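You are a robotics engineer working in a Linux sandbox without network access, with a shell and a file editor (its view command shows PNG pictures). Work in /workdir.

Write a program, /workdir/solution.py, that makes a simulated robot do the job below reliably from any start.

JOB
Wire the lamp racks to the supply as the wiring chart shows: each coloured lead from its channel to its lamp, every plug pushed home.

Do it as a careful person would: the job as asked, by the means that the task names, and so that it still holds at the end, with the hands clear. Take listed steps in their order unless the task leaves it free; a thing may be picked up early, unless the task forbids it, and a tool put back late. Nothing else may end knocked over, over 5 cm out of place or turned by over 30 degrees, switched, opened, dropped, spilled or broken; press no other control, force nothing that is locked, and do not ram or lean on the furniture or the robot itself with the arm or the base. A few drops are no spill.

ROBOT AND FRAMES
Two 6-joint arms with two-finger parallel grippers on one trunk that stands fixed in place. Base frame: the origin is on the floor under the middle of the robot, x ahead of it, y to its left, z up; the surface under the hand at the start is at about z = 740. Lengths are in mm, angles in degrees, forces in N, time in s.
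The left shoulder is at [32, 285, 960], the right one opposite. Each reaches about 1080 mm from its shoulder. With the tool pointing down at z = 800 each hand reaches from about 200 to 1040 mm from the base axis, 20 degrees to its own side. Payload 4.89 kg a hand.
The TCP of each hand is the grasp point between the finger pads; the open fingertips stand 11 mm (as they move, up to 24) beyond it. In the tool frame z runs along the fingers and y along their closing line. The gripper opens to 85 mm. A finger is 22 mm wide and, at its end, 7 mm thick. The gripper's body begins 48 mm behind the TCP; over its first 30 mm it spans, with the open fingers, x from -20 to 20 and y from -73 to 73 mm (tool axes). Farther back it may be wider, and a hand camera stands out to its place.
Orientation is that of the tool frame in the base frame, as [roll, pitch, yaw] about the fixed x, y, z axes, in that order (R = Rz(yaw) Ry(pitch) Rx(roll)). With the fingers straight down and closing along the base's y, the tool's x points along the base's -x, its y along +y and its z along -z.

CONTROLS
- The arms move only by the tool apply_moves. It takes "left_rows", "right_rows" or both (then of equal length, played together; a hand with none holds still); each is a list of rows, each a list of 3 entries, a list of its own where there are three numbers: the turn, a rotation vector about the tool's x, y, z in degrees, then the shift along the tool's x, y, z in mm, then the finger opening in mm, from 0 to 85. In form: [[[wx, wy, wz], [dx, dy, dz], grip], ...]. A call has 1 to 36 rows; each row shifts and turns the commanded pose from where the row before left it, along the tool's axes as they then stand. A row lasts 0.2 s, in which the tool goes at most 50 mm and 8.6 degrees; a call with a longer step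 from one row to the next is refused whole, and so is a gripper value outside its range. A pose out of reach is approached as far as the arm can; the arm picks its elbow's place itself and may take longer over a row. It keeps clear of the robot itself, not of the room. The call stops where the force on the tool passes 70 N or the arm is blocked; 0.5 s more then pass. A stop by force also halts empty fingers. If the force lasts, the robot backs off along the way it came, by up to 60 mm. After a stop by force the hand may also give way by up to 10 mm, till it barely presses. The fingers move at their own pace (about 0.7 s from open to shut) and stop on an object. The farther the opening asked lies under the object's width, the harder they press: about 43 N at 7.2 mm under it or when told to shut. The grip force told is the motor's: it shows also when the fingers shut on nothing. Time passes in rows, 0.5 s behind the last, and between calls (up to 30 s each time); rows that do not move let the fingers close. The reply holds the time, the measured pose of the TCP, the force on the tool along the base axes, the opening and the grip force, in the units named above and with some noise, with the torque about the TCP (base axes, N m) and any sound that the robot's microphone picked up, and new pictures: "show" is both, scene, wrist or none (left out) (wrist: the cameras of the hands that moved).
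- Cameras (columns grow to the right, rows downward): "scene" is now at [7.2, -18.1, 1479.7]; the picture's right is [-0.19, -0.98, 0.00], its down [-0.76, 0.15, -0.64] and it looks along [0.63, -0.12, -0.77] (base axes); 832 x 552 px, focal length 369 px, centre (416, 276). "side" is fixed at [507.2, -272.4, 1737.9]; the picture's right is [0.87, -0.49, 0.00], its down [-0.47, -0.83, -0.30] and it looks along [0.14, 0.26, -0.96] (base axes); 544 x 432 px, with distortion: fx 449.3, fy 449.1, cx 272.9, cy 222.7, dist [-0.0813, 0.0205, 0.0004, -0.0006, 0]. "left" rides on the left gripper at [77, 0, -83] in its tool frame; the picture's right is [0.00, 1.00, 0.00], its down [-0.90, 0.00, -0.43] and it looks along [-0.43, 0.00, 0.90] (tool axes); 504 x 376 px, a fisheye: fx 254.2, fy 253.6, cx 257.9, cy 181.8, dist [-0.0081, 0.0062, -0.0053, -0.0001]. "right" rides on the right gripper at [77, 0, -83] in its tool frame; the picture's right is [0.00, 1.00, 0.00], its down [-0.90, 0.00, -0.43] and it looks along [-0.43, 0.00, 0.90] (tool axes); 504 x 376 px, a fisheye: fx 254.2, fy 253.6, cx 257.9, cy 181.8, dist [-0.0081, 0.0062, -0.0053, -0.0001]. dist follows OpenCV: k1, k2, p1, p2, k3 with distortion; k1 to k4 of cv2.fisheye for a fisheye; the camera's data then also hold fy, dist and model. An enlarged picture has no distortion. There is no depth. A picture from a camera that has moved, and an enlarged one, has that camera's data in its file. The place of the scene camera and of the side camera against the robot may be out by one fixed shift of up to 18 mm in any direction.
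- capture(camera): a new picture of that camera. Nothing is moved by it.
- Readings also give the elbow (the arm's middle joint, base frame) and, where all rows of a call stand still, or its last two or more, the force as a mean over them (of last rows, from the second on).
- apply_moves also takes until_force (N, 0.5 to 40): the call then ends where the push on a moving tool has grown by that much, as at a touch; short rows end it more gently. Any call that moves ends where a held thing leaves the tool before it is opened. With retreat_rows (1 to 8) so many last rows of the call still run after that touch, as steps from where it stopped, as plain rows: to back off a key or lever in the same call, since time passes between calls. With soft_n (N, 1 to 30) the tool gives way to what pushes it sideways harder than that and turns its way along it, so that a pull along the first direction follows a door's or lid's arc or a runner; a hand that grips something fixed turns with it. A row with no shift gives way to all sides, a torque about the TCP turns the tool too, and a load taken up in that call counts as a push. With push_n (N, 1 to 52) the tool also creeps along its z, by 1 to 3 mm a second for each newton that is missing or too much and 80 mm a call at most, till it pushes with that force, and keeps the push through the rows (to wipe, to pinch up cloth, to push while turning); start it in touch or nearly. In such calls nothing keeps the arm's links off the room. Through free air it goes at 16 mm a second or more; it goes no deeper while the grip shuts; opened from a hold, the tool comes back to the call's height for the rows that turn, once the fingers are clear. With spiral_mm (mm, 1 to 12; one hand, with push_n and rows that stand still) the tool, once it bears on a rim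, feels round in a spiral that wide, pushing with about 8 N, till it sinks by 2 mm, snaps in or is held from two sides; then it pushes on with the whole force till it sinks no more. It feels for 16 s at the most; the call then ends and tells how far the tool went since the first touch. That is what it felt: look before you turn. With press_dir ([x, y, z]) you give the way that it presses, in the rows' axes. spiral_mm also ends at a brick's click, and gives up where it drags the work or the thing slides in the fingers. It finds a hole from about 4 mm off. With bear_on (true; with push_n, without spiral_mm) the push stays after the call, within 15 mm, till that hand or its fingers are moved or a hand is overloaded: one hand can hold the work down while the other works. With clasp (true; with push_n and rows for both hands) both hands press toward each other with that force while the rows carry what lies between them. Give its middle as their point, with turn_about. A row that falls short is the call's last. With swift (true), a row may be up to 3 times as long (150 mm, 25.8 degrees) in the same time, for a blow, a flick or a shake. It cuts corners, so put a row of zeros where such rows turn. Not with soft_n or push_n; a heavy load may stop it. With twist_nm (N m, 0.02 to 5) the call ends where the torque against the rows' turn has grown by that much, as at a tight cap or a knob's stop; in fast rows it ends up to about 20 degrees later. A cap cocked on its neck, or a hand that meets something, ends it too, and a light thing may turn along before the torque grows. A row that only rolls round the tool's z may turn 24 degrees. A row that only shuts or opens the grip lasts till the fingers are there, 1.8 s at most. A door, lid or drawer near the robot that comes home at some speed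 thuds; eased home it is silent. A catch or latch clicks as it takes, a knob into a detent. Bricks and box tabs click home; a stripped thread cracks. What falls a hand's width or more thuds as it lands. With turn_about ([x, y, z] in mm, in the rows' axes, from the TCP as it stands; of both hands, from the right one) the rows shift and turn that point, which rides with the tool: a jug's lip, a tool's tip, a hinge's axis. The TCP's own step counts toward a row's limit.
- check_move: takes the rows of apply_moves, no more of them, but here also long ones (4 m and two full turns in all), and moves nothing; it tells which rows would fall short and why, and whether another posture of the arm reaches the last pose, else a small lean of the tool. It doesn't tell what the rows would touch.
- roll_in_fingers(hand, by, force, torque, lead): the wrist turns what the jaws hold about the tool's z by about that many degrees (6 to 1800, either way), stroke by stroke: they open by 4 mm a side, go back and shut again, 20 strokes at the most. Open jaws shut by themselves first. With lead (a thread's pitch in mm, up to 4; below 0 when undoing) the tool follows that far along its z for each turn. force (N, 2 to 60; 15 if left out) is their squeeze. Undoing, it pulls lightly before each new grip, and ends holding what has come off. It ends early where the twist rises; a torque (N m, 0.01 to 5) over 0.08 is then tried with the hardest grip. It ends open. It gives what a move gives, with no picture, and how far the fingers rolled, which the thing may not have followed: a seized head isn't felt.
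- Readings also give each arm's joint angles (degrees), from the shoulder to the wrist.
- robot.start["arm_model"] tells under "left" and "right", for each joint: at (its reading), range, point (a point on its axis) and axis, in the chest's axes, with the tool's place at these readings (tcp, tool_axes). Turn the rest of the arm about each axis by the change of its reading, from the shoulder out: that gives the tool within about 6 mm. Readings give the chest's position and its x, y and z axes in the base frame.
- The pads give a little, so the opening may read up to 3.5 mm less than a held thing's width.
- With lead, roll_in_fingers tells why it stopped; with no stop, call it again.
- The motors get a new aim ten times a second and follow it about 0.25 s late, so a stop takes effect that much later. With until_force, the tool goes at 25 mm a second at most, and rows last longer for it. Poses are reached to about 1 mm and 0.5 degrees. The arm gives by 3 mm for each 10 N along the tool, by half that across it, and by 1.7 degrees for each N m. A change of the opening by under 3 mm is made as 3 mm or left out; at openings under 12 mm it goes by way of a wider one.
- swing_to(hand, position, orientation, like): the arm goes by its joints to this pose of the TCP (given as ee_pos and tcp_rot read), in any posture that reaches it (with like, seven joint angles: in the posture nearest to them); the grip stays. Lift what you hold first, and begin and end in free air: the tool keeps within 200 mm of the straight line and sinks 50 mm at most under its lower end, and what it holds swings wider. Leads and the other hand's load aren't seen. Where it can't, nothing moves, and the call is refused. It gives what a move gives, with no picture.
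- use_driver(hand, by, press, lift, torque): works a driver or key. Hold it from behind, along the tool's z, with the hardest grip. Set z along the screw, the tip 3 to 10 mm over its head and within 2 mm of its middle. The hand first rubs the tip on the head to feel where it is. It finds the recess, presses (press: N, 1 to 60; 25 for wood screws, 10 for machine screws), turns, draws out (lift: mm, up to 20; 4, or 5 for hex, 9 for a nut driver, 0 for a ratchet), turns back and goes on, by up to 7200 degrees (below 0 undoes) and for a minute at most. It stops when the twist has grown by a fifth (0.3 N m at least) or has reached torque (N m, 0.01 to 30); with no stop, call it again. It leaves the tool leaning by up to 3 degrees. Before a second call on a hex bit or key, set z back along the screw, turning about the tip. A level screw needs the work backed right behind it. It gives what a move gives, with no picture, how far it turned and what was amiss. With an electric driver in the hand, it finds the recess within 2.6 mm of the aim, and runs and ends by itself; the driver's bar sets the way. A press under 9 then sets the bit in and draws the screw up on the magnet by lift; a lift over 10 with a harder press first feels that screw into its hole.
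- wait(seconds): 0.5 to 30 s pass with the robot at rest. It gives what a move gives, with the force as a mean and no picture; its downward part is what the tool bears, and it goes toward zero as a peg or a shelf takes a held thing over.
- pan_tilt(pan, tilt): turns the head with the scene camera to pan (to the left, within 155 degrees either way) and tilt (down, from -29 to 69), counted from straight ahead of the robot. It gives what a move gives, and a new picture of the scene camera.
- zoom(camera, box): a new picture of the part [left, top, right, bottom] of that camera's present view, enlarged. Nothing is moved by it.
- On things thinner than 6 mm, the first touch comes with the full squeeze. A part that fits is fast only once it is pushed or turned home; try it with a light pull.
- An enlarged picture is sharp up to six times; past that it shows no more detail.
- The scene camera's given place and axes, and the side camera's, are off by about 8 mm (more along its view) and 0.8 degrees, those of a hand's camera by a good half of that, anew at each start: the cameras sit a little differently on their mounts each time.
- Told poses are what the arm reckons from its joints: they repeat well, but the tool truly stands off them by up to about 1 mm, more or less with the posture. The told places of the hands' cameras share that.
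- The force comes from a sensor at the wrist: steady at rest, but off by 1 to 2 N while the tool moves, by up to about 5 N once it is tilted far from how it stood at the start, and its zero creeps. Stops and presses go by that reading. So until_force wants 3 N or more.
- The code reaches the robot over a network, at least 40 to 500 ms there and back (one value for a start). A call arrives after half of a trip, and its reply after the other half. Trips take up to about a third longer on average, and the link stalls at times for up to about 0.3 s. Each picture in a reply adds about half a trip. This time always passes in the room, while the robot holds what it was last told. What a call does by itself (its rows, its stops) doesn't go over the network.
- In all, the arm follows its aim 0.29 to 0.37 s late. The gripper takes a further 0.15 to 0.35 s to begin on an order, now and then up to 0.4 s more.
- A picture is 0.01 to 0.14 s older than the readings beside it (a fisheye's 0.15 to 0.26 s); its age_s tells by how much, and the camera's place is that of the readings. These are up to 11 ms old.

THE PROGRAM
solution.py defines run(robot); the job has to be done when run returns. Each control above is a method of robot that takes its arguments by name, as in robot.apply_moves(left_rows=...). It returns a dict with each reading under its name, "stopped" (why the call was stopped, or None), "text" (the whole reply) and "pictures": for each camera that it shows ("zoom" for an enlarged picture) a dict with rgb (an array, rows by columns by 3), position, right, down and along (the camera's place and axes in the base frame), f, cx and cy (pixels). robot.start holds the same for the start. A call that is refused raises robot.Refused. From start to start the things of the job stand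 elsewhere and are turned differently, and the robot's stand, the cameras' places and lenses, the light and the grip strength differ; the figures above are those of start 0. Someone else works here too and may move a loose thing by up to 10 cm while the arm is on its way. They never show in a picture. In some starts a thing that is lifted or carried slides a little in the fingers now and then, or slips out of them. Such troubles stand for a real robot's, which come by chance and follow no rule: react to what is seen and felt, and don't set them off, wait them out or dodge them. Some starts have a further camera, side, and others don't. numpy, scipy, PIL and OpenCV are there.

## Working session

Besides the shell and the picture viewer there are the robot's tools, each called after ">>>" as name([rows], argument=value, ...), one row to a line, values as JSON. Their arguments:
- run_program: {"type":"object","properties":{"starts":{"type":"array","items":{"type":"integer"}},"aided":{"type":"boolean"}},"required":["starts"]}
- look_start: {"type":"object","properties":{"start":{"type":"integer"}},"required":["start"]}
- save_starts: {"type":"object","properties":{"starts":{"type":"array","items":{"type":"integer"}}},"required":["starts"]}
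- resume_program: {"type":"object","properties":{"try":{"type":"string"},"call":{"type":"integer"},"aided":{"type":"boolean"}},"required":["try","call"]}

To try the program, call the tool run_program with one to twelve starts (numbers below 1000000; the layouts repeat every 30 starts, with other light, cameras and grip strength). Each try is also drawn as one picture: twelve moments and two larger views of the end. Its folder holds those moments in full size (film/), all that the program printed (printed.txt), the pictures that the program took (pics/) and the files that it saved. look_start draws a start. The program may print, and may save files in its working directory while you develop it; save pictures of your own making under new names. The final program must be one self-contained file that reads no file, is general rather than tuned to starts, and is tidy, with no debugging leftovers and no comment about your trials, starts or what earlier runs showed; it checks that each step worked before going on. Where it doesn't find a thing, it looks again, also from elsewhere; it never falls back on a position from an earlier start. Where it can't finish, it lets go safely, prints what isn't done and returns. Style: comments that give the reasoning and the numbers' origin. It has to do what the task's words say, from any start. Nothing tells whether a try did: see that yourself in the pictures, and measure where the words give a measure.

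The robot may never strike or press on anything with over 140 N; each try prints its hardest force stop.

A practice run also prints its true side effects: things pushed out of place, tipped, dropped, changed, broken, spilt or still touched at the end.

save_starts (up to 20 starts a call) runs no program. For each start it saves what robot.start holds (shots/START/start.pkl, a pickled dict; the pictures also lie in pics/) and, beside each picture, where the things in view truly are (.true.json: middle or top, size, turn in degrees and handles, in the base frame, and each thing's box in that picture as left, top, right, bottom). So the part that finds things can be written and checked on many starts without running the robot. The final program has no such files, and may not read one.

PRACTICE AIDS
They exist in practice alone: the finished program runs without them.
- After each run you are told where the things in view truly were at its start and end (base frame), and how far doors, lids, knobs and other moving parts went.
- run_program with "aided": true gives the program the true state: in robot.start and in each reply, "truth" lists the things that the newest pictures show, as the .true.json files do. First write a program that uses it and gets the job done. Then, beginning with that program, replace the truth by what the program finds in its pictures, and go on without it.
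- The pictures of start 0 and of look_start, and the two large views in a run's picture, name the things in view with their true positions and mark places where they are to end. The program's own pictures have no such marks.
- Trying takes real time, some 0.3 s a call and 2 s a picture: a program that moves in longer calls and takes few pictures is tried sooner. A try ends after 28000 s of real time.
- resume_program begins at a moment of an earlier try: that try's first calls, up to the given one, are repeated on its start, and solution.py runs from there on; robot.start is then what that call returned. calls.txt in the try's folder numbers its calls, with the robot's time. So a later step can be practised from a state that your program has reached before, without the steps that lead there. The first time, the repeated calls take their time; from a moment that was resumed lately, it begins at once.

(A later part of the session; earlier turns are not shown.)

View /workdir/v/a.png

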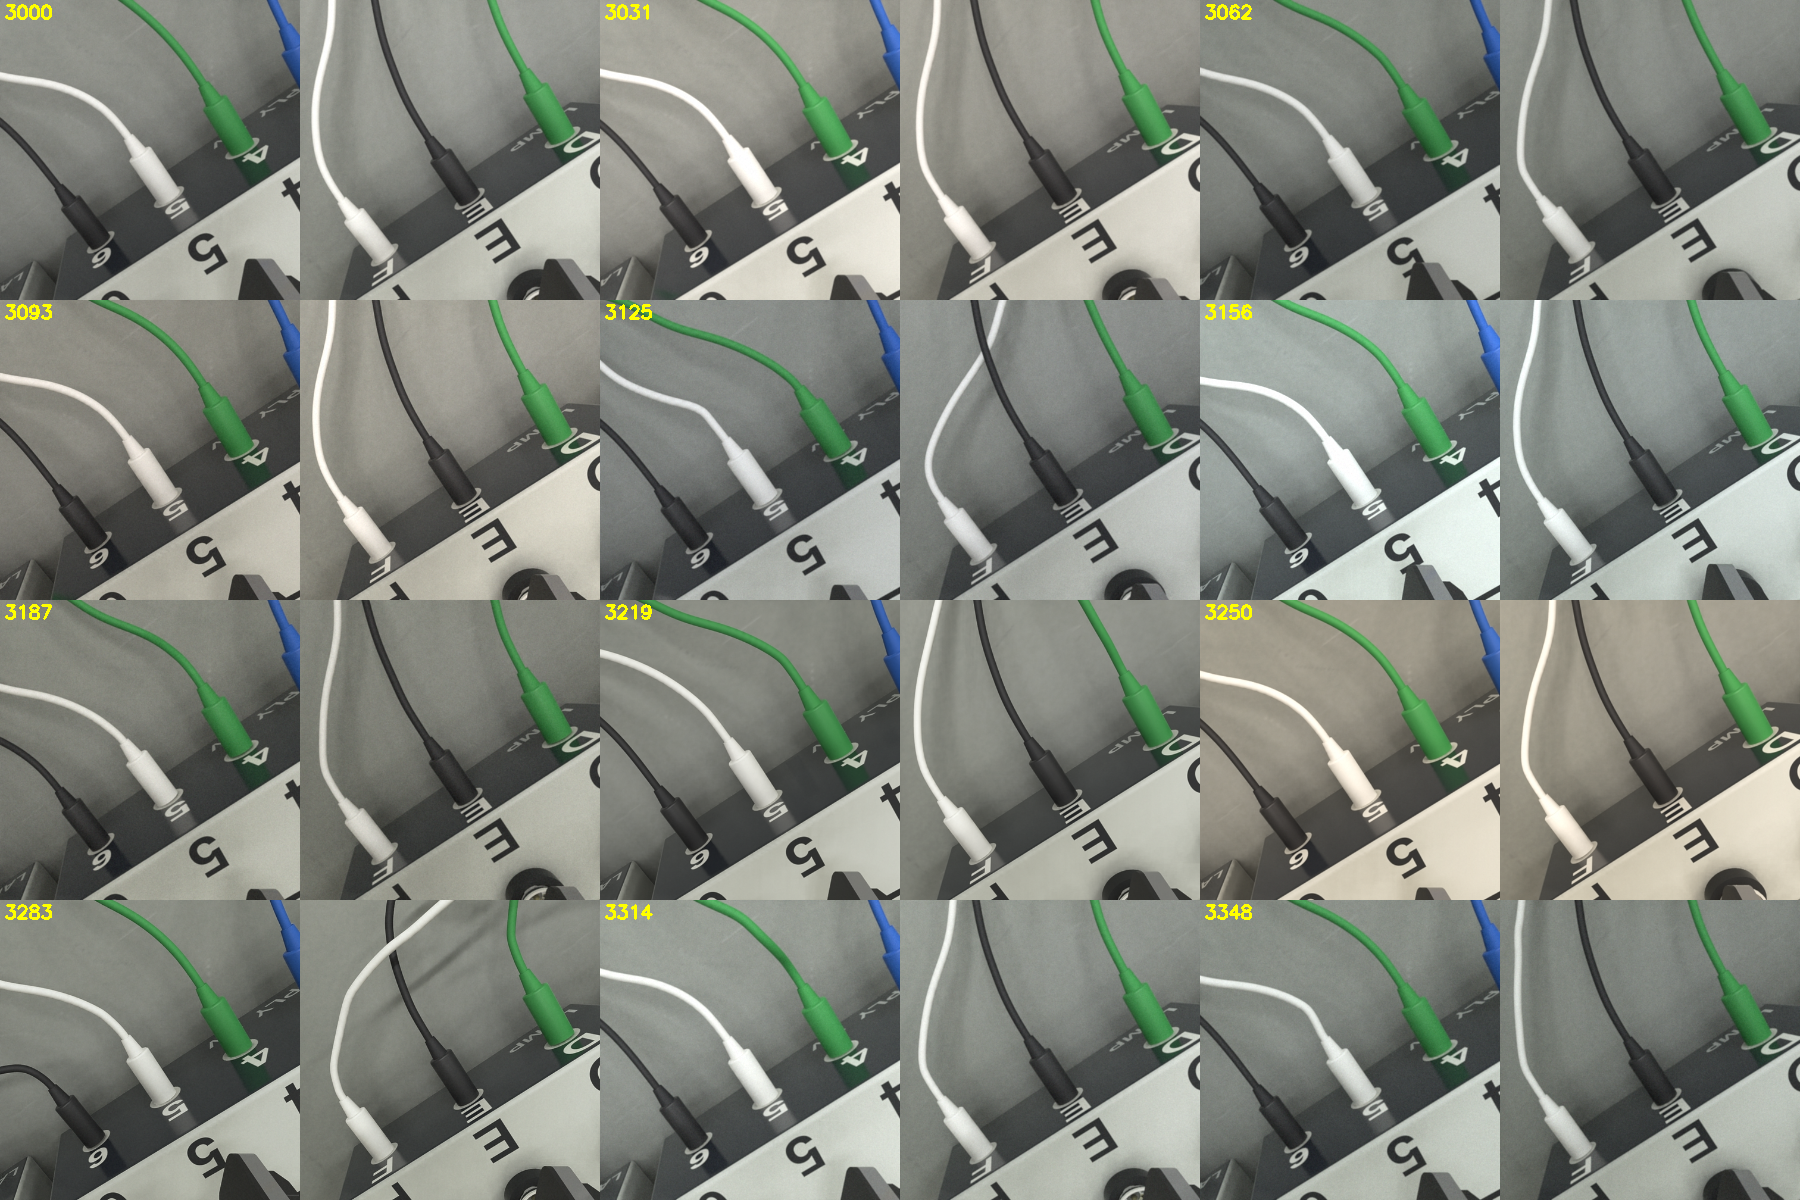

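```bash
cd /workdir && md5sum solution.py final_v8.py && wc -l solution.py && python3 -m py_compile solution.py && echo ok && sed -n 1,80p solution.py && cat last.py
```

```text
4373df973ebcc72e1053602546915800  solution.py
4373df973ebcc72e1053602546915800  final_v8.py
1446 solution.py
ok
"""Wire the lamp racks to the supply as the wiring chart shows.

The head camera finds the row of sockets and reads the chart. Each hand then
calibrates its own camera on the sockets' rings. Plug after plug is picked off
the table, measured in the fingers, lined up with its hole by sight and pushed
until it snaps home. A plug that lies hemmed in is first towed free by its cord.
At the end every plug is looked at again, and pressed if it stands off its socket.

Lengths are in mm, angles in degrees, forces in N. The "bench frame" has its
origin on the table under the middle of the supply's front: x goes into the
front, y to the left along it, z up.
"""
from collections import Counter
from itertools import permutations, product

import cv2
import numpy as np
from scipy.optimize import least_squares, linear_sum_assignment
from scipy.spatial.transform import Rotation

TABLE_Z = 740.0            # given with the job; every grasp feels for it anew

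# The apparatus, measured in calibrated close-ups of the hand cameras.
SOCKET_Y = {"A": 305, "B": 250, "C": 195,
            "1": 110, "2": 66, "3": 22, "4": -22, "5": -66, "6": -110,
            "D": -195, "E": -250, "F": -305}
SOCKET_Z = 47.7
RING_R, HOLE_R = 9.0, 3.75
BOX_TOP = 105.0            # the supply is 92 high, the lamps reach a little higher
BOX_END = 345.0            # the racks' outer ends
TABLE_DEPTH = 330.0        # from the fronts to the table's near edge

# A plug along its axis, from the middle of its round body.
BODY_R, BODY_HALF = 6.5, 14.0
PIN_TIP = 24.0
BOOT_END, BOOT_R = -24.0, (4.15, 2.75)
CORD_R = 2.0
PROPPED_Z = 18.0           # a plug that lies across one or two cords stays lower than this
COLOURS = ("red", "yellow", "blue", "green", "white", "black")

# A finger; its tip stands this far beyond the TCP when the gripper is nearly shut.
FINGER_TIP, FINGER_HALF, FINGER_THICK = 23.5, 11.0, 7.5

UP = np.array([0.0, 0.0, 1.0])
AHEAD = np.array([1.0, 0.0, 0.0])


# ---------------------------------------------------------------- geometry

def turn_z(angle):
    return Rotation.from_euler("z", angle, degrees=True).as_matrix()


def heading(angle):
    return np.array([np.cos(np.radians(angle)), np.sin(np.radians(angle)), 0.0])


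def wrap(angle):
    return (angle + 180.0) % 360.0 - 180.0


def unit(v):
    return v / np.linalg.norm(v, axis=-1, keepdims=True)


def tool_axes(yaw, lean):
    """Fingers down and leaning ahead by `lean`, the camera on the trailing side."""
    pitch = Rotation.from_euler("y", -lean, degrees=True).as_matrix()
    return turn_z(yaw) @ pitch @ np.diag([-1.0, 1.0, -1.0])


def yaw_and_lean(axes):
    yaw = np.degrees(np.arctan2(-axes[0, 1], axes[1, 1]))
    return yaw, np.degrees(np.arctan2(axes[:, 2] @ heading(yaw), -axes[2, 2]))


class View:
    """A picture with its camera's place and axes (columns: right, down, along)."""

    def __init__(self, picture, position=None, axes=None):
import glob,sys,cv2,numpy as np
rows=[]
for r in sorted(glob.glob('runs/'+sys.argv[1]+'*')):
    P=sorted(glob.glob(r+'/pics/*.png'))[-2:]
    ims=[cv2.imread(p) for p in P]; ims=[cv2.resize(i,(300,300)) for i in ims]
    im=np.hstack(ims); cv2.putText(im,r.split('start')[1],(4,18),0,0.6,(0,255,255),2); rows.append(im)
while len(rows)%3: rows.append(0*rows[0])
cv2.imwrite('v/a.png',np.vstack([np.hstack(rows[i:i+3]) for i in range(0,len(rows),3)]))
```

```bash
cd /workdir && ls runs | tail -30 && cat runs/035_start3283/printed.txt && grep -n "open(\|np.load\|imwrite\|pickle\|truth\|debug" solution.py
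```

```text
032_start117
032_start118
032_start95
032_start96
032_start99
033_start117
034_start124
034_start128
034_start131
034_start132
034_start135
034_start136
034_start137
034_start142
034_start143
034_start145
034_start147
034_start149
035_start3000
035_start3031
035_start3062
035_start3093
035_start3125
035_start3156
035_start3187
035_start3219
035_start3250
035_start3283
035_start3314
035_start3348
All twelve plugs are home.
```

>>> run_program(starts=[3619,3650,3681,3714,3746,3778,3797,3839,3867,3892,3904,3938])

```text
start 3619: the program ran to its end; ended at 1058 s after 370 calls; force stops 0; side effects: none; picture: runs/036_start3619/film.png
truly, at the start (base frame, mm): red lead middle [635.0, 124.0, 744.0]; red plug middle [748.0, 154.0, 746.0], turned -86.0 degrees; red plug middle [745.0, 99.0, 746.0], turned -88.0 degrees; yellow lead middle [543.0, 120.0, 739.0]; yellow plug middle [651.0, 169.0, 746.0], turned -77.0 degrees; yellow plug middle [656.0, 110.0, 747.0], turned -82.0 degrees; blue lead middle [706.0, 103.0, 743.0]; blue plug middle [818.0, 128.0, 746.0], turned -91.0 degrees; blue plug middle [817.0, 72.0, 746.0], turned -91.0 degrees; green lead middle [662.0, -180.0, 743.0]; green plug middle [776.0, -193.0, 746.0], turned -111.0 degrees; green plug middle [757.0, -246.0, 746.0], turned -111.0 degrees; white lead middle [730.0, -59.0, 743.0]; white plug middle [845.0, -63.0, 746.0], turned -107.0 degrees; white plug middle [829.0, -117.0, 746.0], turned -107.0 degrees; black lead middle [719.0, -340.0, 743.0]
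truly, at the end (base frame, mm): red lead middle [768.0, 135.0, 764.0]; red plug middle [866.0, 235.0, 788.0], turned -90.0 degrees; red plug middle [866.0, 40.0, 788.0], turned -90.0 degrees; yellow lead middle [764.0, 74.0, 765.0]; yellow plug middle [866.0, 125.0, 788.0], turned -90.0 degrees; yellow plug middle [866.0, -4.0, 788.0], turned -91.0 degrees; blue lead middle [800.0, 64.0, 777.0]; blue plug middle [865.0, -49.0, 788.0], turned -89.0 degrees; blue plug middle [866.0, 180.0, 788.0], turned -89.0 degrees; green lead middle [764.0, -177.0, 764.0]; green plug middle [866.0, -92.0, 788.0], turned -89.0 degrees; green plug middle [866.0, -265.0, 788.0], turned -90.0 degrees; white lead middle [773.0, -256.0, 771.0]; white plug middle [866.0, -136.0, 788.0], turned -89.0 degrees; white plug middle [866.0, -375.0, 788.0], turned -91.0 degrees; black lead middle [760.0, -251.0, 765.0]
All twelve plugs are home.

start 3650: the program ran to its end; ended at 1236 s after 487 calls; force stops 0; side effects: none; picture: runs/036_start3650/film.png
truly, at the start (base frame, mm): red lead middle [474.0, 102.0, 742.0]; red plug middle [585.0, 131.0, 746.0], turned -89.0 degrees; red plug middle [586.0, 75.0, 746.0], turned -89.0 degrees; yellow lead middle [581.0, 299.0, 743.0]; yellow plug middle [684.0, 352.0, 746.0], turned -77.0 degrees; yellow plug middle [697.0, 297.0, 746.0], turned -77.0 degrees; blue lead middle [553.0, 43.0, 744.0]; blue plug middle [650.0, 101.0, 746.0], turned -72.0 degrees; blue plug middle [667.0, 48.0, 746.0], turned -72.0 degrees; green lead middle [577.0, -89.0, 744.0]; green plug middle [690.0, -113.0, 746.0], turned -117.0 degrees; green plug middle [665.0, -163.0, 746.0], turned -116.0 degrees; white lead middle [563.0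, -85.0, 745.0]; white plug middle [650.0, -9.0, 747.0], turned -64.0 degrees; white plug middle [677.0, -60.0, 747.0], turned -66.0 degrees; black lead middle [617.0, -249.0, 743.0]
truly, at the end (base frame, mm): red lead middle [666.0, 238.0, 768.0]; red plug middle [766.0, 335.0, 788.0], turned -90.0 degrees; red plug middle [766.0, 140.0, 788.0], turned -89.0 degrees; yellow lead middle [659.0, 161.0, 765.0]; yellow plug middle [766.0, 225.0, 788.0], turned -90.0 degrees; yellow plug middle [766.0, 96.0, 787.0], turned -91.0 degrees; blue lead middle [672.0, 167.0, 765.0]; blue plug middle [766.0, 280.0, 788.0], turned -90.0 degrees; blue plug middle [766.0, 52.0, 788.0], turned -90.0 degrees; green lead middle [708.0, -81.0, 770.0]; green plug middle [766.0, 8.0, 788.0], turned -90.0 degrees; green plug middle [766.0, -165.0, 788.0], turned -90.0 degrees; white lead middle [740.0, -133.0, 786.0]; white plug middle [765.0, -36.0, 788.0], turned 89.0 degrees; white plug middle [765.0, -275.0, 787.0], turned 90.0 degrees; black lead middle [660.0, -150.0, 766.0]
All twelve plugs are home.

start 3681: the program ran to its end; ended at 730 s after 308 calls; force stops 0; side effects: none; picture: runs/036_start3681/film.png
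truly, at the start (base frame, mm): red lead middle [505.0, 97.0, 743.0]; red plug middle [619.0, 116.0, 746.0], turned -95.0 degrees; red plug middle [615.0, 60.0, 746.0], turned -95.0 degrees; yellow lead middle [622.0, 151.0, 743.0]; yellow plug middle [735.0, 147.0, 746.0], turned -101.0 degrees; yellow plug middle [725.0, 93.0, 746.0], turned -101.0 degrees; blue lead middle [584.0, -42.0, 743.0]; blue plug middle [695.0, -12.0, 746.0], turned -89.0 degrees; blue plug middle [697.0, -68.0, 746.0], turned -89.0 degrees; green lead middle [522.0, -288.0, 743.0]; green plug middle [604.0, -206.0, 746.0], turned -59.0 degrees; green plug middle [632.0, -254.0, 746.0], turned -59.0 degrees; white lead middle [604.0, -129.0, 743.0]; white plug middle [717.0, -104.0, 746.0], turned -92.0 degrees; white plug middle [715.0, -160.0, 746.0], turned -92.0 degrees; black lead middle [613.0, -333.0, 743.0]
truly, at the end (base frame, mm): red lead middle [667.0, 137.0, 765.0]; red plug middle [766.0, 235.0, 788.0], turned -90.0 degrees; red plug middle [766.0, 40.0, 788.0], turned -90.0 degrees; yellow lead middle [659.0, 65.0, 766.0]; yellow plug middle [766.0, 125.0, 788.0], turned -90.0 degrees; yellow plug middle [766.0, -4.0, 788.0], turned -90.0 degrees; blue lead middle [672.0, 67.0, 767.0]; blue plug middle [766.0, 180.0, 788.0], turned -89.0 degrees; blue plug middle [766.0, -48.0, 788.0], turned -90.0 degrees; green lead middle [664.0, -180.0, 765.0]; green plug middle [766.0, -92.0, 788.0], turned -90.0 degrees; green plug middle [766.0, -265.0, 788.0], turned -90.0 degrees; white lead middle [672.0, -256.0, 772.0]; white plug middle [765.0, -137.0, 788.0], turned -87.0 degrees; white plug middle [766.0, -375.0, 788.0], turned -91.0 degrees; black lead middle [660.0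, -250.0, 765.0]
All twelve plugs are home.

start 3714: the program ran to its end; ended at 788 s after 330 calls; force stops 0; side effects: none; picture: runs/036_start3714/film.png
truly, at the start (base frame, mm): red lead middle [649.0, 181.0, 743.0]; red plug middle [764.0, 190.0, 746.0], turned -100.0 degrees; red plug middle [755.0, 135.0, 746.0], turned -100.0 degrees; yellow lead middle [643.0, 314.0, 743.0]; yellow plug middle [759.0, 307.0, 746.0], turned -108.0 degrees; yellow plug middle [742.0, 253.0, 746.0], turned -108.0 degrees; blue lead middle [644.0, 50.0, 743.0]; blue plug middle [757.0, 74.0, 746.0], turned -92.0 degrees; blue plug middle [754.0, 18.0, 746.0], turned -92.0 degrees; green lead middle [641.0, -219.0, 745.0]; green plug middle [751.0, -187.0, 746.0], turned -89.0 degrees; green plug middle [752.0, -243.0, 746.0], turned -89.0 degrees; white lead middle [592.0, -88.0, 743.0]; white plug middle [702.0, -51.0, 746.0], turned -86.0 degrees; white plug middle [706.0, -107.0, 746.0], turned -86.0 degrees; black lead middle [529.0, -252.0, 742.0]
truly, at the end (base frame, mm): red lead middle [717.0, 188.0, 764.0]; red plug middle [816.0, 285.0, 788.0], turned -90.0 degrees; red plug middle [816.0, 90.0, 788.0], turned -90.0 degrees; yellow lead middle [713.0, 107.0, 760.0]; yellow plug middle [815.0, 175.0, 788.0], turned -90.0 degrees; yellow plug middle [815.0, 46.0, 787.0], turned -90.0 degrees; blue lead middle [722.0, 115.0, 767.0]; blue plug middle [816.0, 230.0, 788.0], turned -90.0 degrees; blue plug middle [816.0, 2.0, 788.0], turned -90.0 degrees; green lead middle [714.0, -130.0, 763.0]; green plug middle [816.0, -42.0, 787.0], turned -89.0 degrees; green plug middle [816.0, -215.0, 788.0], turned -90.0 degrees; white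 lead middle [726.0, -200.0, 767.0]; white plug middle [816.0, -86.0, 788.0], turned -90.0 degrees; white plug middle [816.0, -325.0, 788.0], turned -90.0 degrees; black lead middle [710.0, -202.0, 766.0]
All twelve plugs are home.

start 3746: the program ran to its end; ended at 764 s after 292 calls; force stops 0; side effects: none; picture: runs/036_start3746/film.png
truly, at the start (base frame, mm): red lead middle [608.0, 48.0, 743.0]; red plug middle [719.0, 82.0, 746.0], turned -87.0 degrees; red plug middle [722.0, 26.0, 746.0], turned -87.0 degrees; yellow lead middle [616.0, 227.0, 744.0]; yellow plug middle [732.0, 283.0, 746.0], turned -72.0 degrees; yellow plug middle [720.0, 197.0, 747.0], turned -84.0 degrees; blue lead middle [713.0, 161.0, 743.0]; blue plug middle [825.0, 156.0, 746.0], turned -105.0 degrees; blue plug middle [816.0, 104.0, 746.0], turned -109.0 degrees; green lead middle [701.0, -225.0, 743.0]; green plug middle [811.0, -191.0, 746.0], turned -87.0 degrees; green plug middle [814.0, -247.0, 746.0], turned -87.0 degrees; white lead middle [727.0, -77.0, 743.0]; white plug middle [830.0, -25.0, 746.0], turned -78.0 degrees; white plug middle [842.0, -80.0, 746.0], turned -78.0 degrees; black lead middle [714.0, -390.0, 743.0]
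truly, at the end (base frame, mm): red lead middle [767.0, 183.0, 766.0]; red plug middle [866.0, 285.0, 788.0], turned -89.0 degrees; red plug middle [866.0, 90.0, 788.0], turned -90.0 degrees; yellow lead middle [767.0, 129.0, 768.0]; yellow plug middle [866.0, 175.0, 788.0], turned -90.0 degrees; yellow plug middle [866.0, 46.0, 788.0], turned -90.0 degrees; blue lead middle [773.0, 117.0, 765.0]; blue plug middle [866.0, 230.0, 788.0], turned -90.0 degrees; blue plug middle [866.0, 2.0, 788.0], turned -90.0 degrees; green lead middle [763.0, -127.0, 765.0]; green plug middle [866.0, -42.0, 788.0], turned -90.0 degrees; green plug middle [866.0, -215.0, 788.0], turned -91.0 degrees; white lead middle [773.0, -205.0, 771.0]; white plug middle [866.0, -86.0, 788.0], turned -91.0 degrees; white plug middle [866.0, -325.0, 788.0], turned -90.0 degrees; black lead middle [760.0, -201.0, 765.0]
All twelve plugs are home.

start 3778: the program ran to its end; ended at 781 s after 312 calls; force stops 0; side effects: none; picture: runs/036_start3778/film.png
truly, at the start (base frame, mm): red lead middle [625.0, 233.0, 743.0]; red plug middle [739.0, 214.0, 746.0], turned -113.0 degrees; red plug middle [717.0, 163.0, 746.0], turned -113.0 degrees; yellow lead middle [606.0, 372.0, 743.0]; yellow plug middle [714.0, 330.0, 746.0], turned -125.0 degrees; yellow plug middle [682.0, 285.0, 746.0], turned -125.0 degrees; blue lead middle [715.0, 118.0, 743.0]; blue plug middle [829.0, 105.0, 746.0], turned -111.0 degrees; blue plug middle [810.0, 53.0, 746.0], turned -111.0 degrees; green lead middle [672.0, -103.0, 744.0]; green plug middle [789.0, -122.0, 746.0], turned -111.0 degrees; green plug middle [768.0, -149.0, 746.0], turned -99.0 degrees; white lead middle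 [694.0, -43.0, 744.0]; white plug middle [809.0, -4.0, 746.0], turned -80.0 degrees; white plug middle [800.0, -49.0, 746.0], turned -78.0 degrees; black lead middle [635.0, -302.0, 743.0]
truly, at the end (base frame, mm): red lead middle [766.0, 238.0, 765.0]; red plug middle [866.0, 335.0, 788.0], turned -90.0 degrees; red plug middle [866.0, 140.0, 788.0], turned -91.0 degrees; yellow lead middle [759.0, 159.0, 766.0]; yellow plug middle [866.0, 225.0, 788.0], turned -90.0 degrees; yellow plug middle [866.0, 96.0, 788.0], turned -90.0 degrees; blue lead middle [771.0, 166.0, 767.0]; blue plug middle [866.0, 279.0, 787.0], turned -89.0 degrees; blue plug middle [866.0, 52.0, 788.0], turned -90.0 degrees; green lead middle [764.0, -85.0, 764.0]; green plug middle [866.0, 7.0, 788.0], turned -88.0 degrees; green plug middle [866.0, -165.0, 788.0], turned -90.0 degrees; white lead middle [795.0, -155.0, 776.0]; white plug middle [866.0, -36.0, 788.0], turned 90.0 degrees; white plug middle [866.0, -275.0, 788.0], turned 89.0 degrees; black lead middle [760.0, -149.0, 768.0]
All twelve plugs are home.

start 3797: the program ran to its end; ended at 939 s after 393 calls; force stops 0; side effects: none; picture: runs/036_start3797/film.png
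truly, at the start (base frame, mm): red lead middle [721.0, 190.0, 743.0]; red plug middle [835.0, 181.0, 746.0], turned -108.0 degrees; red plug middle [818.0, 128.0, 746.0], turned -107.0 degrees; yellow lead middle [658.0, 226.0, 744.0]; yellow plug middle [756.0, 292.0, 746.0], turned -69.0 degrees; yellow plug middle [771.0, 235.0, 747.0], turned -72.0 degrees; blue lead middle [726.0, 103.0, 743.0]; blue plug middle [838.0, 78.0, 746.0], turned -117.0 degrees; blue plug middle [813.0, 28.0, 746.0], turned -117.0 degrees; green lead middle [604.0, -134.0, 743.0]; green plug middle [719.0, -138.0, 746.0], turned -106.0 degrees; green plug middle [703.0, -192.0, 746.0], turned -106.0 degrees; white lead middle [671.0, -91.0, 743.0]; white plug middle [771.0, -73.0, 746.0], turned -76.0 degrees; white plug middle [785.0, -127.0, 746.0], turned -76.0 degrees; black lead middle [639.0, -276.0, 743.0]
truly, at the end (base frame, mm): red lead middle [772.0, 180.0, 769.0]; red plug middle [866.0, 285.0, 788.0], turned -89.0 degrees; red plug middle [866.0, 90.0, 788.0], turned -90.0 degrees; yellow lead middle [759.0, 114.0, 765.0]; yellow plug middle [866.0, 175.0, 787.0], turned -90.0 degrees; yellow plug middle [866.0, 46.0, 788.0], turned -91.0 degrees; blue lead middle [771.0, 116.0, 769.0]; blue plug middle [866.0, 230.0, 788.0], turned -90.0 degrees; blue plug middle [866.0, 2.0, 788.0], turned -90.0 degrees; green lead middle [764.0, -130.0, 765.0]; green plug middle [866.0, -42.0, 788.0], turned -90.0 degrees; green plug middle [866.0, -215.0, 788.0], turned -90.0 degrees; white lead middle [783.0, -199.0, 771.0]; white plug middle [866.0, -86.0, 788.0], turned -89.0 degrees; white plug middle [866.0, -325.0, 788.0], turned 89.0 degrees; black lead middle [782.0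, -221.0, 806.0]
All twelve plugs are home.

start 3839: the program ran to its end; ended at 927 s after 380 calls; force stops 0; side effects: none; picture: runs/036_start3839/film.png
truly, at the start (base frame, mm): red lead middle [649.0, 39.0, 743.0]; red plug middle [732.0, 120.0, 746.0], turned -60.0 degrees; red plug middle [759.0, 71.0, 747.0], turned -63.0 degrees; yellow lead middle [619.0, 236.0, 743.0]; yellow plug middle [734.0, 242.0, 746.0], turned -101.0 degrees; yellow plug middle [724.0, 187.0, 746.0], turned -101.0 degrees; blue lead middle [717.0, 27.0, 744.0]; blue plug middle [830.0, -3.0, 746.0], turned -119.0 degrees; blue plug middle [801.0, -51.0, 746.0], turned -118.0 degrees; green lead middle [639.0, -300.0, 743.0]; green plug middle [728.0, -227.0, 747.0], turned -65.0 degrees; green plug middle [752.0, -278.0, 746.0], turned -65.0 degrees; white lead middle [741.0, -227.0, 743.0]; white plug middle [832.0, -156.0, 746.0], turned -66.0 degrees; white plug middle [854.0, -207.0, 746.0], turned -66.0 degrees; black lead middle [590.0, -332.0, 744.0]
truly, at the end (base frame, mm): red lead middle [769.0, 138.0, 768.0]; red plug middle [866.0, 234.0, 788.0], turned -88.0 degrees; red plug middle [865.0, 40.0, 787.0], turned -90.0 degrees; yellow lead middle [760.0, 75.0, 766.0]; yellow plug middle [866.0, 125.0, 788.0], turned -91.0 degrees; yellow plug middle [865.0, -3.0, 788.0], turned -92.0 degrees; blue lead middle [777.0, 79.0, 780.0]; blue plug middle [866.0, 180.0, 788.0], turned -90.0 degrees; blue plug middle [866.0, -48.0, 788.0], turned -92.0 degrees; green lead middle [764.0, -178.0, 765.0]; green plug middle [866.0, -92.0, 788.0], turned -89.0 degrees; green plug middle [866.0, -265.0, 788.0], turned -90.0 degrees; white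 lead middle [774.0, -253.0, 768.0]; white plug middle [866.0, -136.0, 788.0], turned -90.0 degrees; white plug middle [866.0, -375.0, 788.0], turned -90.0 degrees; black lead middle [760.0, -249.0, 767.0]
All twelve plugs are home.

start 3867: the program ran to its end; ended at 755 s after 297 calls; force stops 0; side effects: none; picture: runs/036_start3867/film.png
truly, at the start (base frame, mm): red lead middle [661.0, 138.0, 743.0]; red plug middle [775.0, 160.0, 746.0], turned -93.0 degrees; red plug middle [772.0, 104.0, 746.0], turned -93.0 degrees; yellow lead middle [665.0, 274.0, 743.0]; yellow plug middle [779.0, 258.0, 746.0], turned -112.0 degrees; yellow plug middle [759.0, 206.0, 746.0], turned -112.0 degrees; blue lead middle [566.0, 2.0, 744.0]; blue plug middle [678.0, 43.0, 746.0], turned -84.0 degrees; blue plug middle [677.0, -22.0, 746.0], turned -85.0 degrees; green lead middle [608.0, -254.0, 743.0]; green plug middle [692.0, -174.0, 746.0], turned -61.0 degrees; green plug middle [719.0, -223.0, 746.0], turned -61.0 degrees; white lead middle [641.0, -25.0, 743.0]; white plug middle [751.0, 12.0, 746.0], turned -85.0 degrees; white plug middle [755.0, -44.0, 746.0], turned -86.0 degrees; black lead middle [670.0, -345.0, 743.0]
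truly, at the end (base frame, mm): red lead middle [716.0, 187.0, 765.0]; red plug middle [816.0, 285.0, 788.0], turned -90.0 degrees; red plug middle [816.0, 90.0, 788.0], turned -90.0 degrees; yellow lead middle [709.0, 114.0, 766.0]; yellow plug middle [816.0, 175.0, 787.0], turned -90.0 degrees; yellow plug middle [816.0, 46.0, 788.0], turned -91.0 degrees; blue lead middle [720.0, 117.0, 772.0]; blue plug middle [816.0, 230.0, 788.0], turned -90.0 degrees; blue plug middle [816.0, 2.0, 788.0], turned -90.0 degrees; green lead middle [714.0, -132.0, 765.0]; green plug middle [816.0, -42.0, 788.0], turned -90.0 degrees; green plug middle [816.0, -215.0, 788.0], turned -90.0 degrees; white lead middle [723.0, -206.0, 773.0]; white plug middle [816.0, -86.0, 789.0], turned -89.0 degrees; white plug middle [816.0, -325.0, 788.0], turned -90.0 degrees; black lead middle [710.0, -200.0, 766.0]
All twelve plugs are home.

start 3892: the program ran to its end; ended at 798 s after 323 calls; force stops 0; side effects: none; picture: runs/036_start3892/film.png
truly, at the start (base frame, mm): red lead middle [629.0, 62.0, 745.0]; red plug middle [675.0, 164.0, 746.0], turned 163.0 degrees; red plug middle [714.0, 125.0, 747.0], turned 118.0 degrees; yellow lead middle [668.0, 268.0, 743.0]; yellow plug middle [768.0, 327.0, 746.0], turned -73.0 degrees; yellow plug middle [784.0, 273.0, 746.0], turned -73.0 degrees; blue lead middle [595.0, 17.0, 744.0]; blue plug middle [702.0, 56.0, 746.0], turned -83.0 degrees; blue plug middle [711.0, -1.0, 746.0], turned -85.0 degrees; green lead middle [680.0, -152.0, 744.0]; green plug middle [792.0, -181.0, 746.0], turned -115.0 degrees; green plug middle [766.0, -228.0, 746.0], turned -117.0 degrees; white lead middle [675.0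, -112.0, 744.0]; white plug middle [771.0, -48.0, 746.0], turned -70.0 degrees; white plug middle [789.0, -101.0, 747.0], turned -72.0 degrees; black lead middle [542.0, -231.0, 743.0]
truly, at the end (base frame, mm): red lead middle [736.0, 193.0, 779.0]; red plug middle [816.0, 285.0, 788.0], turned 90.0 degrees; red plug middle [816.0, 90.0, 788.0], turned 89.0 degrees; yellow lead middle [715.0, 128.0, 772.0]; yellow plug middle [816.0, 175.0, 788.0], turned -90.0 degrees; yellow plug middle [816.0, 46.0, 788.0], turned -91.0 degrees; blue lead middle [723.0, 126.0, 768.0]; blue plug middle [816.0, 230.0, 788.0], turned -89.0 degrees; blue plug middle [816.0, 2.0, 788.0], turned -91.0 degrees; green lead middle [714.0, -134.0, 764.0]; green plug middle [816.0, -42.0, 788.0], turned -89.0 degrees; green plug middle [816.0, -215.0, 788.0], turned -90.0 degrees; white lead middle [745.0, -205.0, 776.0]; white plug middle [816.0, -86.0, 788.0], turned 91.0 degrees; white plug middle [816.0, -325.0, 788.0], turned 88.0 degrees; black lead middle [710.0, -199.0, 768.0]
All twelve plugs are home.

start 3904: the program ran to its end; ended at 876 s after 353 calls; force stops 0; side effects: none; picture: runs/036_start3904/film.png
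truly, at the start (base frame, mm): red lead middle [659.0, 252.0, 744.0]; red plug middle [783.0, 248.0, 746.0], turned -97.0 degrees; red plug middle [751.0, 199.0, 746.0], turned -100.0 degrees; yellow lead middle [665.0, 313.0, 743.0]; yellow plug middle [773.0, 355.0, 746.0], turned -83.0 degrees; yellow plug middle [780.0, 299.0, 746.0], turned -83.0 degrees; blue lead middle [652.0, 137.0, 743.0]; blue plug middle [765.0, 127.0, 746.0], turned -109.0 degrees; blue plug middle [750.0, 74.0, 746.0], turned -111.0 degrees; green lead middle [621.0, -156.0, 743.0]; green plug middle [734.0, -136.0, 746.0], turned -95.0 degrees; green plug middle [730.0, -192.0, 746.0], turned -95.0 degrees; white lead middle [595.0, -34.0, 743.0]; white plug middle [694.0, 25.0, 746.0], turned -74.0 degrees; white plug middle [710.0, -29.0, 746.0], turned -74.0 degrees; black lead middle [649.0, -264.0, 743.0]
truly, at the end (base frame, mm): red lead middle [723.0, 236.0, 774.0]; red plug middle [816.0, 140.0, 788.0], turned -90.0 degrees; red plug middle [815.0, 334.0, 788.0], turned 92.0 degrees; yellow lead middle [719.0, 190.0, 772.0]; yellow plug middle [816.0, 225.0, 788.0], turned -90.0 degrees; yellow plug middle [816.0, 96.0, 788.0], turned -90.0 degrees; blue lead middle [719.0, 164.0, 781.0]; blue plug middle [816.0, 280.0, 788.0], turned -90.0 degrees; blue plug middle [816.0, 52.0, 788.0], turned -90.0 degrees; green lead middle [713.0, -79.0, 766.0]; green plug middle [816.0, 8.0, 788.0], turned -90.0 degrees; green plug middle [816.0, -165.0, 788.0], turned -90.0 degrees; white lead middle [723.0, -156.0, 772.0]; white plug middle [816.0, -36.0, 788.0], turned -90.0 degrees; white plug middle [816.0, -275.0, 788.0], turned -90.0 degrees; black lead middle [710.0,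 -150.0, 765.0]
All twelve plugs are home.

start 3938: the program ran to its end; ended at 734 s after 297 calls; force stops 0; side effects: none; picture: runs/036_start3938/film.png
truly, at the start (base frame, mm): red lead middle [602.0, 70.0, 743.0]; red plug middle [712.0, 106.0, 746.0], turned -86.0 degrees; red plug middle [716.0, 51.0, 746.0], turned -86.0 degrees; yellow lead middle [718.0, 155.0, 743.0]; yellow plug middle [808.0, 225.0, 746.0], turned -63.0 degrees; yellow plug middle [834.0, 176.0, 746.0], turned -63.0 degrees; blue lead middle [717.0, -18.0, 743.0]; blue plug middle [815.0, 44.0, 746.0], turned -72.0 degrees; blue plug middle [832.0, -9.0, 746.0], turned -72.0 degrees; green lead middle [619.0, -157.0, 744.0]; green plug middle [734.0, -148.0, 746.0], turned -99.0 degrees; green plug middle [724.0, -203.0, 746.0], turned -100.0 degrees; white lead middle [692.0, -149.0, 743.0]; white plug middle [805.0, -124.0, 746.0], turned -92.0 degrees; white plug middle [803.0, -180.0, 746.0], turned -92.0 degrees; black lead middle [677.0, -277.0, 743.0]
truly, at the end (base frame, mm): red lead middle [766.0, 179.0, 766.0]; red plug middle [866.0, 284.0, 788.0], turned -88.0 degrees; red plug middle [866.0, 90.0, 788.0], turned -90.0 degrees; yellow lead middle [770.0, 146.0, 764.0]; yellow plug middle [866.0, 175.0, 788.0], turned -90.0 degrees; yellow plug middle [866.0, 47.0, 788.0], turned -93.0 degrees; blue lead middle [771.0, 117.0, 771.0]; blue plug middle [866.0, 230.0, 788.0], turned -90.0 degrees; blue plug middle [866.0, 2.0, 788.0], turned -90.0 degrees; green lead middle [764.0, -133.0, 765.0]; green plug middle [866.0, -42.0, 788.0], turned -89.0 degrees; green plug middle [866.0, -215.0, 788.0], turned -90.0 degrees; white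 lead middle [775.0, -204.0, 768.0]; white plug middle [866.0, -86.0, 788.0], turned -89.0 degrees; white plug middle [866.0, -325.0, 788.0], turned -90.0 degrees; black lead middle [761.0, -196.0, 765.0]
All twelve plugs are home.
```

```bash
cd /workdir && python3 last.py 036 && ls runs/036_start3797 runs/036_start3797/film | head -40
```

```text
runs/036_start3797:
calls.txt
film
film.png
pics
printed.txt
solution.py

runs/036_start3797/film:
00_0s.png
01_36s.png
02_62s.png
03_110s.png
04_144s.png
05_212s.png
06_275s.png
07_396s.png
08_501s.png
09_698s.png
10_823s.png
11_939s.png
```

View /workdir/v/a.png

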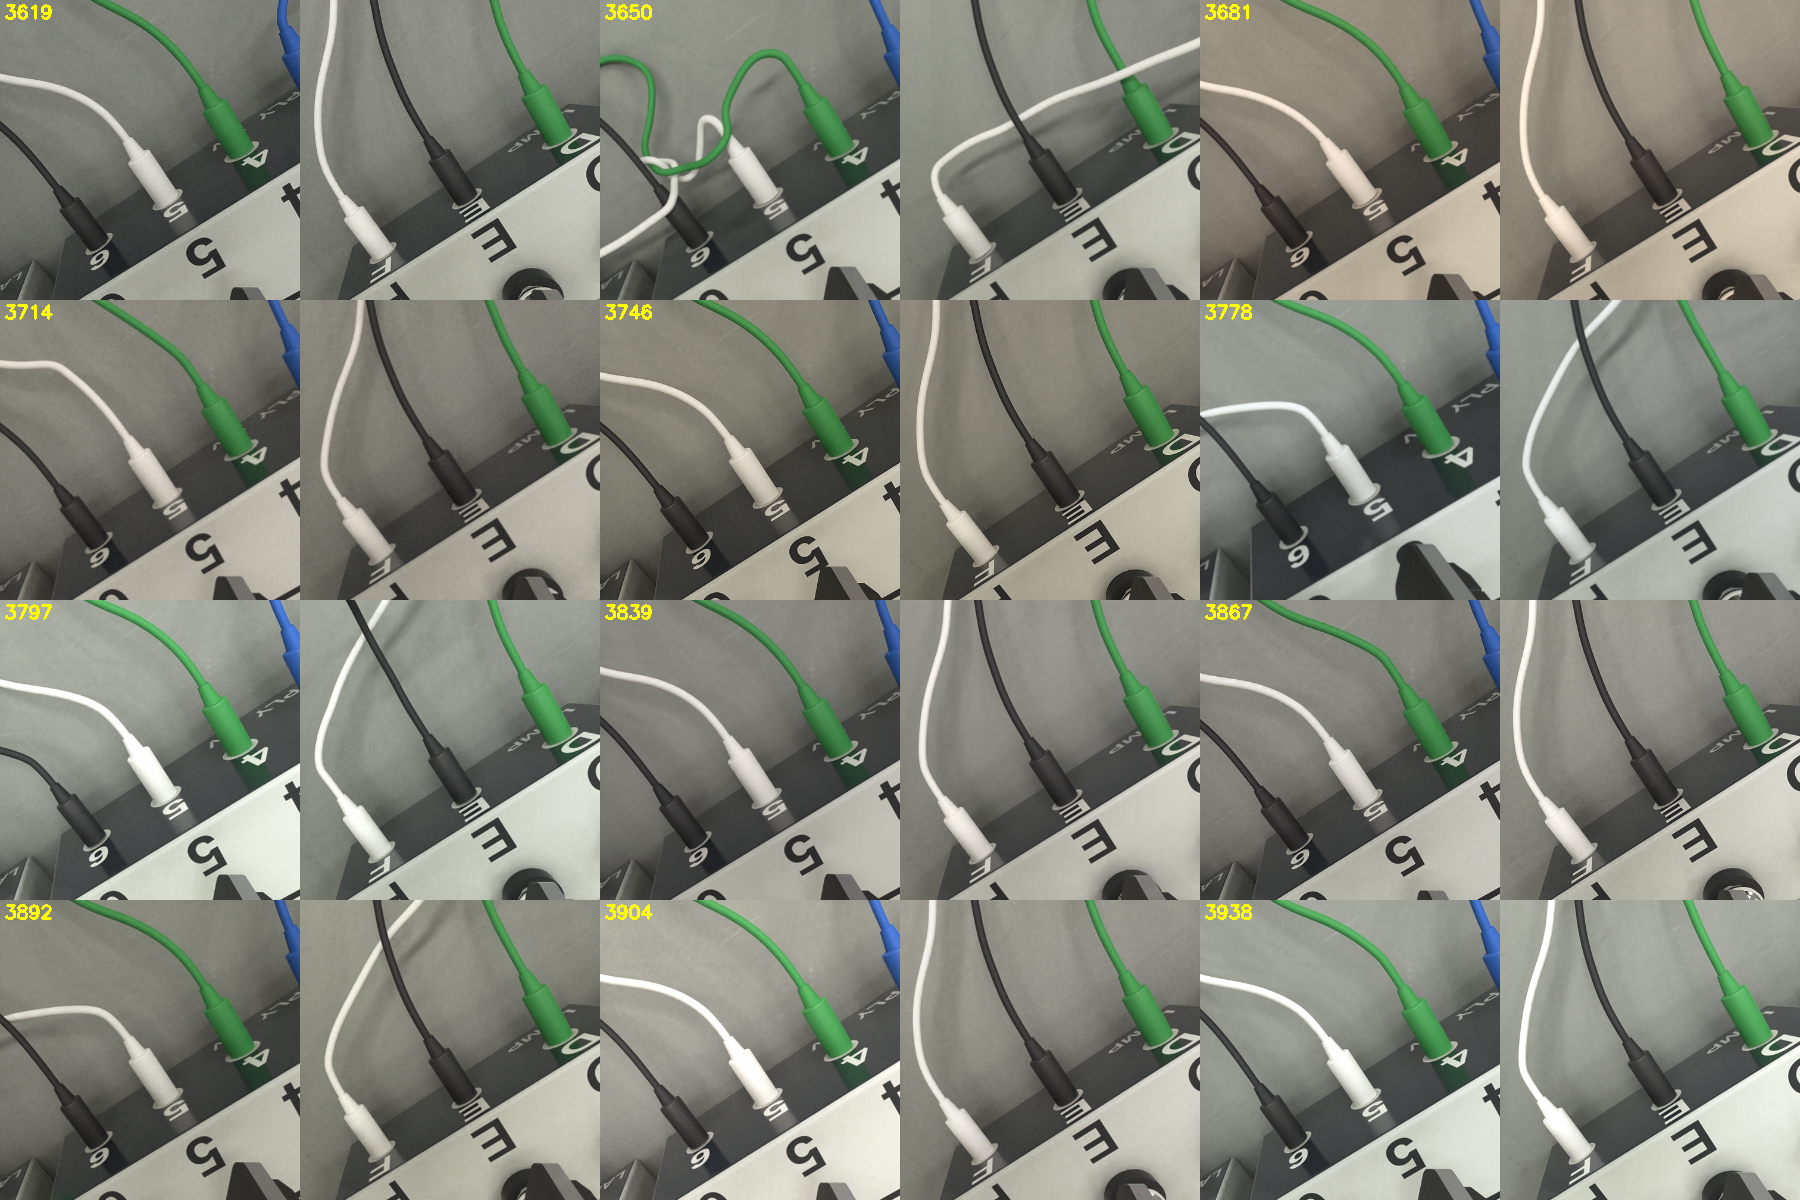

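View /workdir/runs/036_start3797/film.png

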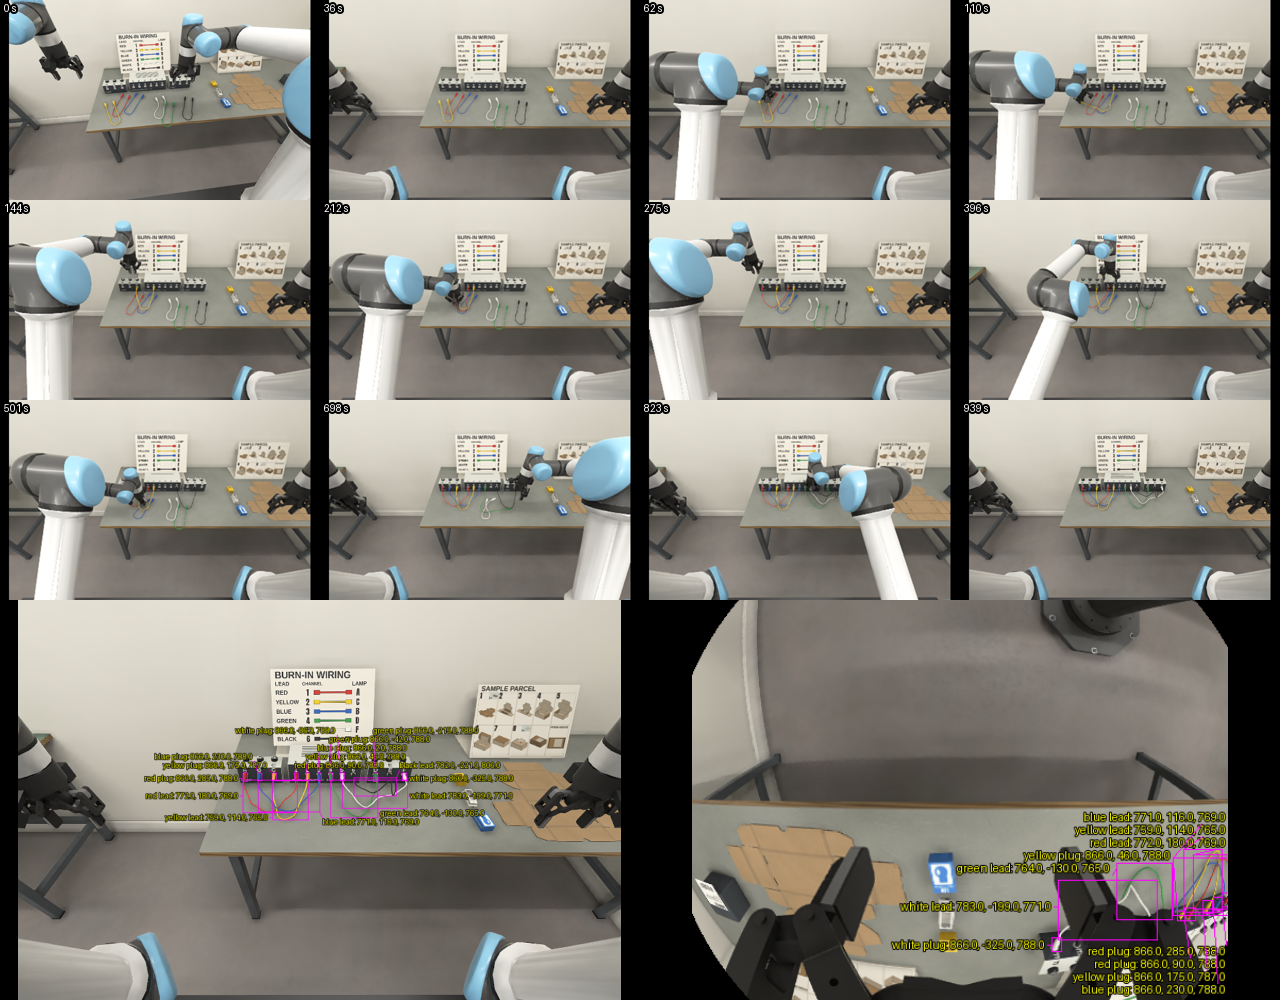

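```bash
cd /workdir && python3 - <<'E'
import glob,cv2,numpy as np
T=[]
for r in sorted(glob.glob('runs/035_*')+glob.glob('runs/036_*')):
    p=sorted(glob.glob(r+'/film/*.png'))[-1]
    im=cv2.imread(p); h,w=im.shape[:2]
    c=im[int(.12*h):int(.58*h), int(.30*w):int(.72*w)]
    c=cv2.resize(c,(390,284),interpolation=cv2.INTER_CUBIC)
    cv2.putText(c,r.split('start')[1],(4,18),0,0.6,(0,0,255),2); T.append(c)
for n,S in (('b',T[:12]),('c',T[12:])):
    cv2.imwrite(f'v/{n}.png',np.vstack([np.hstack(S[i:i+4]) for i in range(0,12,4)]))
print(im.shape)
E
md5sum solution.py runs/036_start3938/solution.py; grep -il "thud" runs/035_*/calls.txt runs/036_*/calls.txt; head -5 runs/036_start3650/calls.txt
```

```text
(400, 640, 3)
4373df973ebcc72e1053602546915800  solution.py
4373df973ebcc72e1053602546915800  runs/036_start3938/solution.py
1 2.4 s apply_moves
2 5.3 s apply_moves
3 6.7 s pan_tilt
4 7.2 s zoom
5 7.8 s zoom
```

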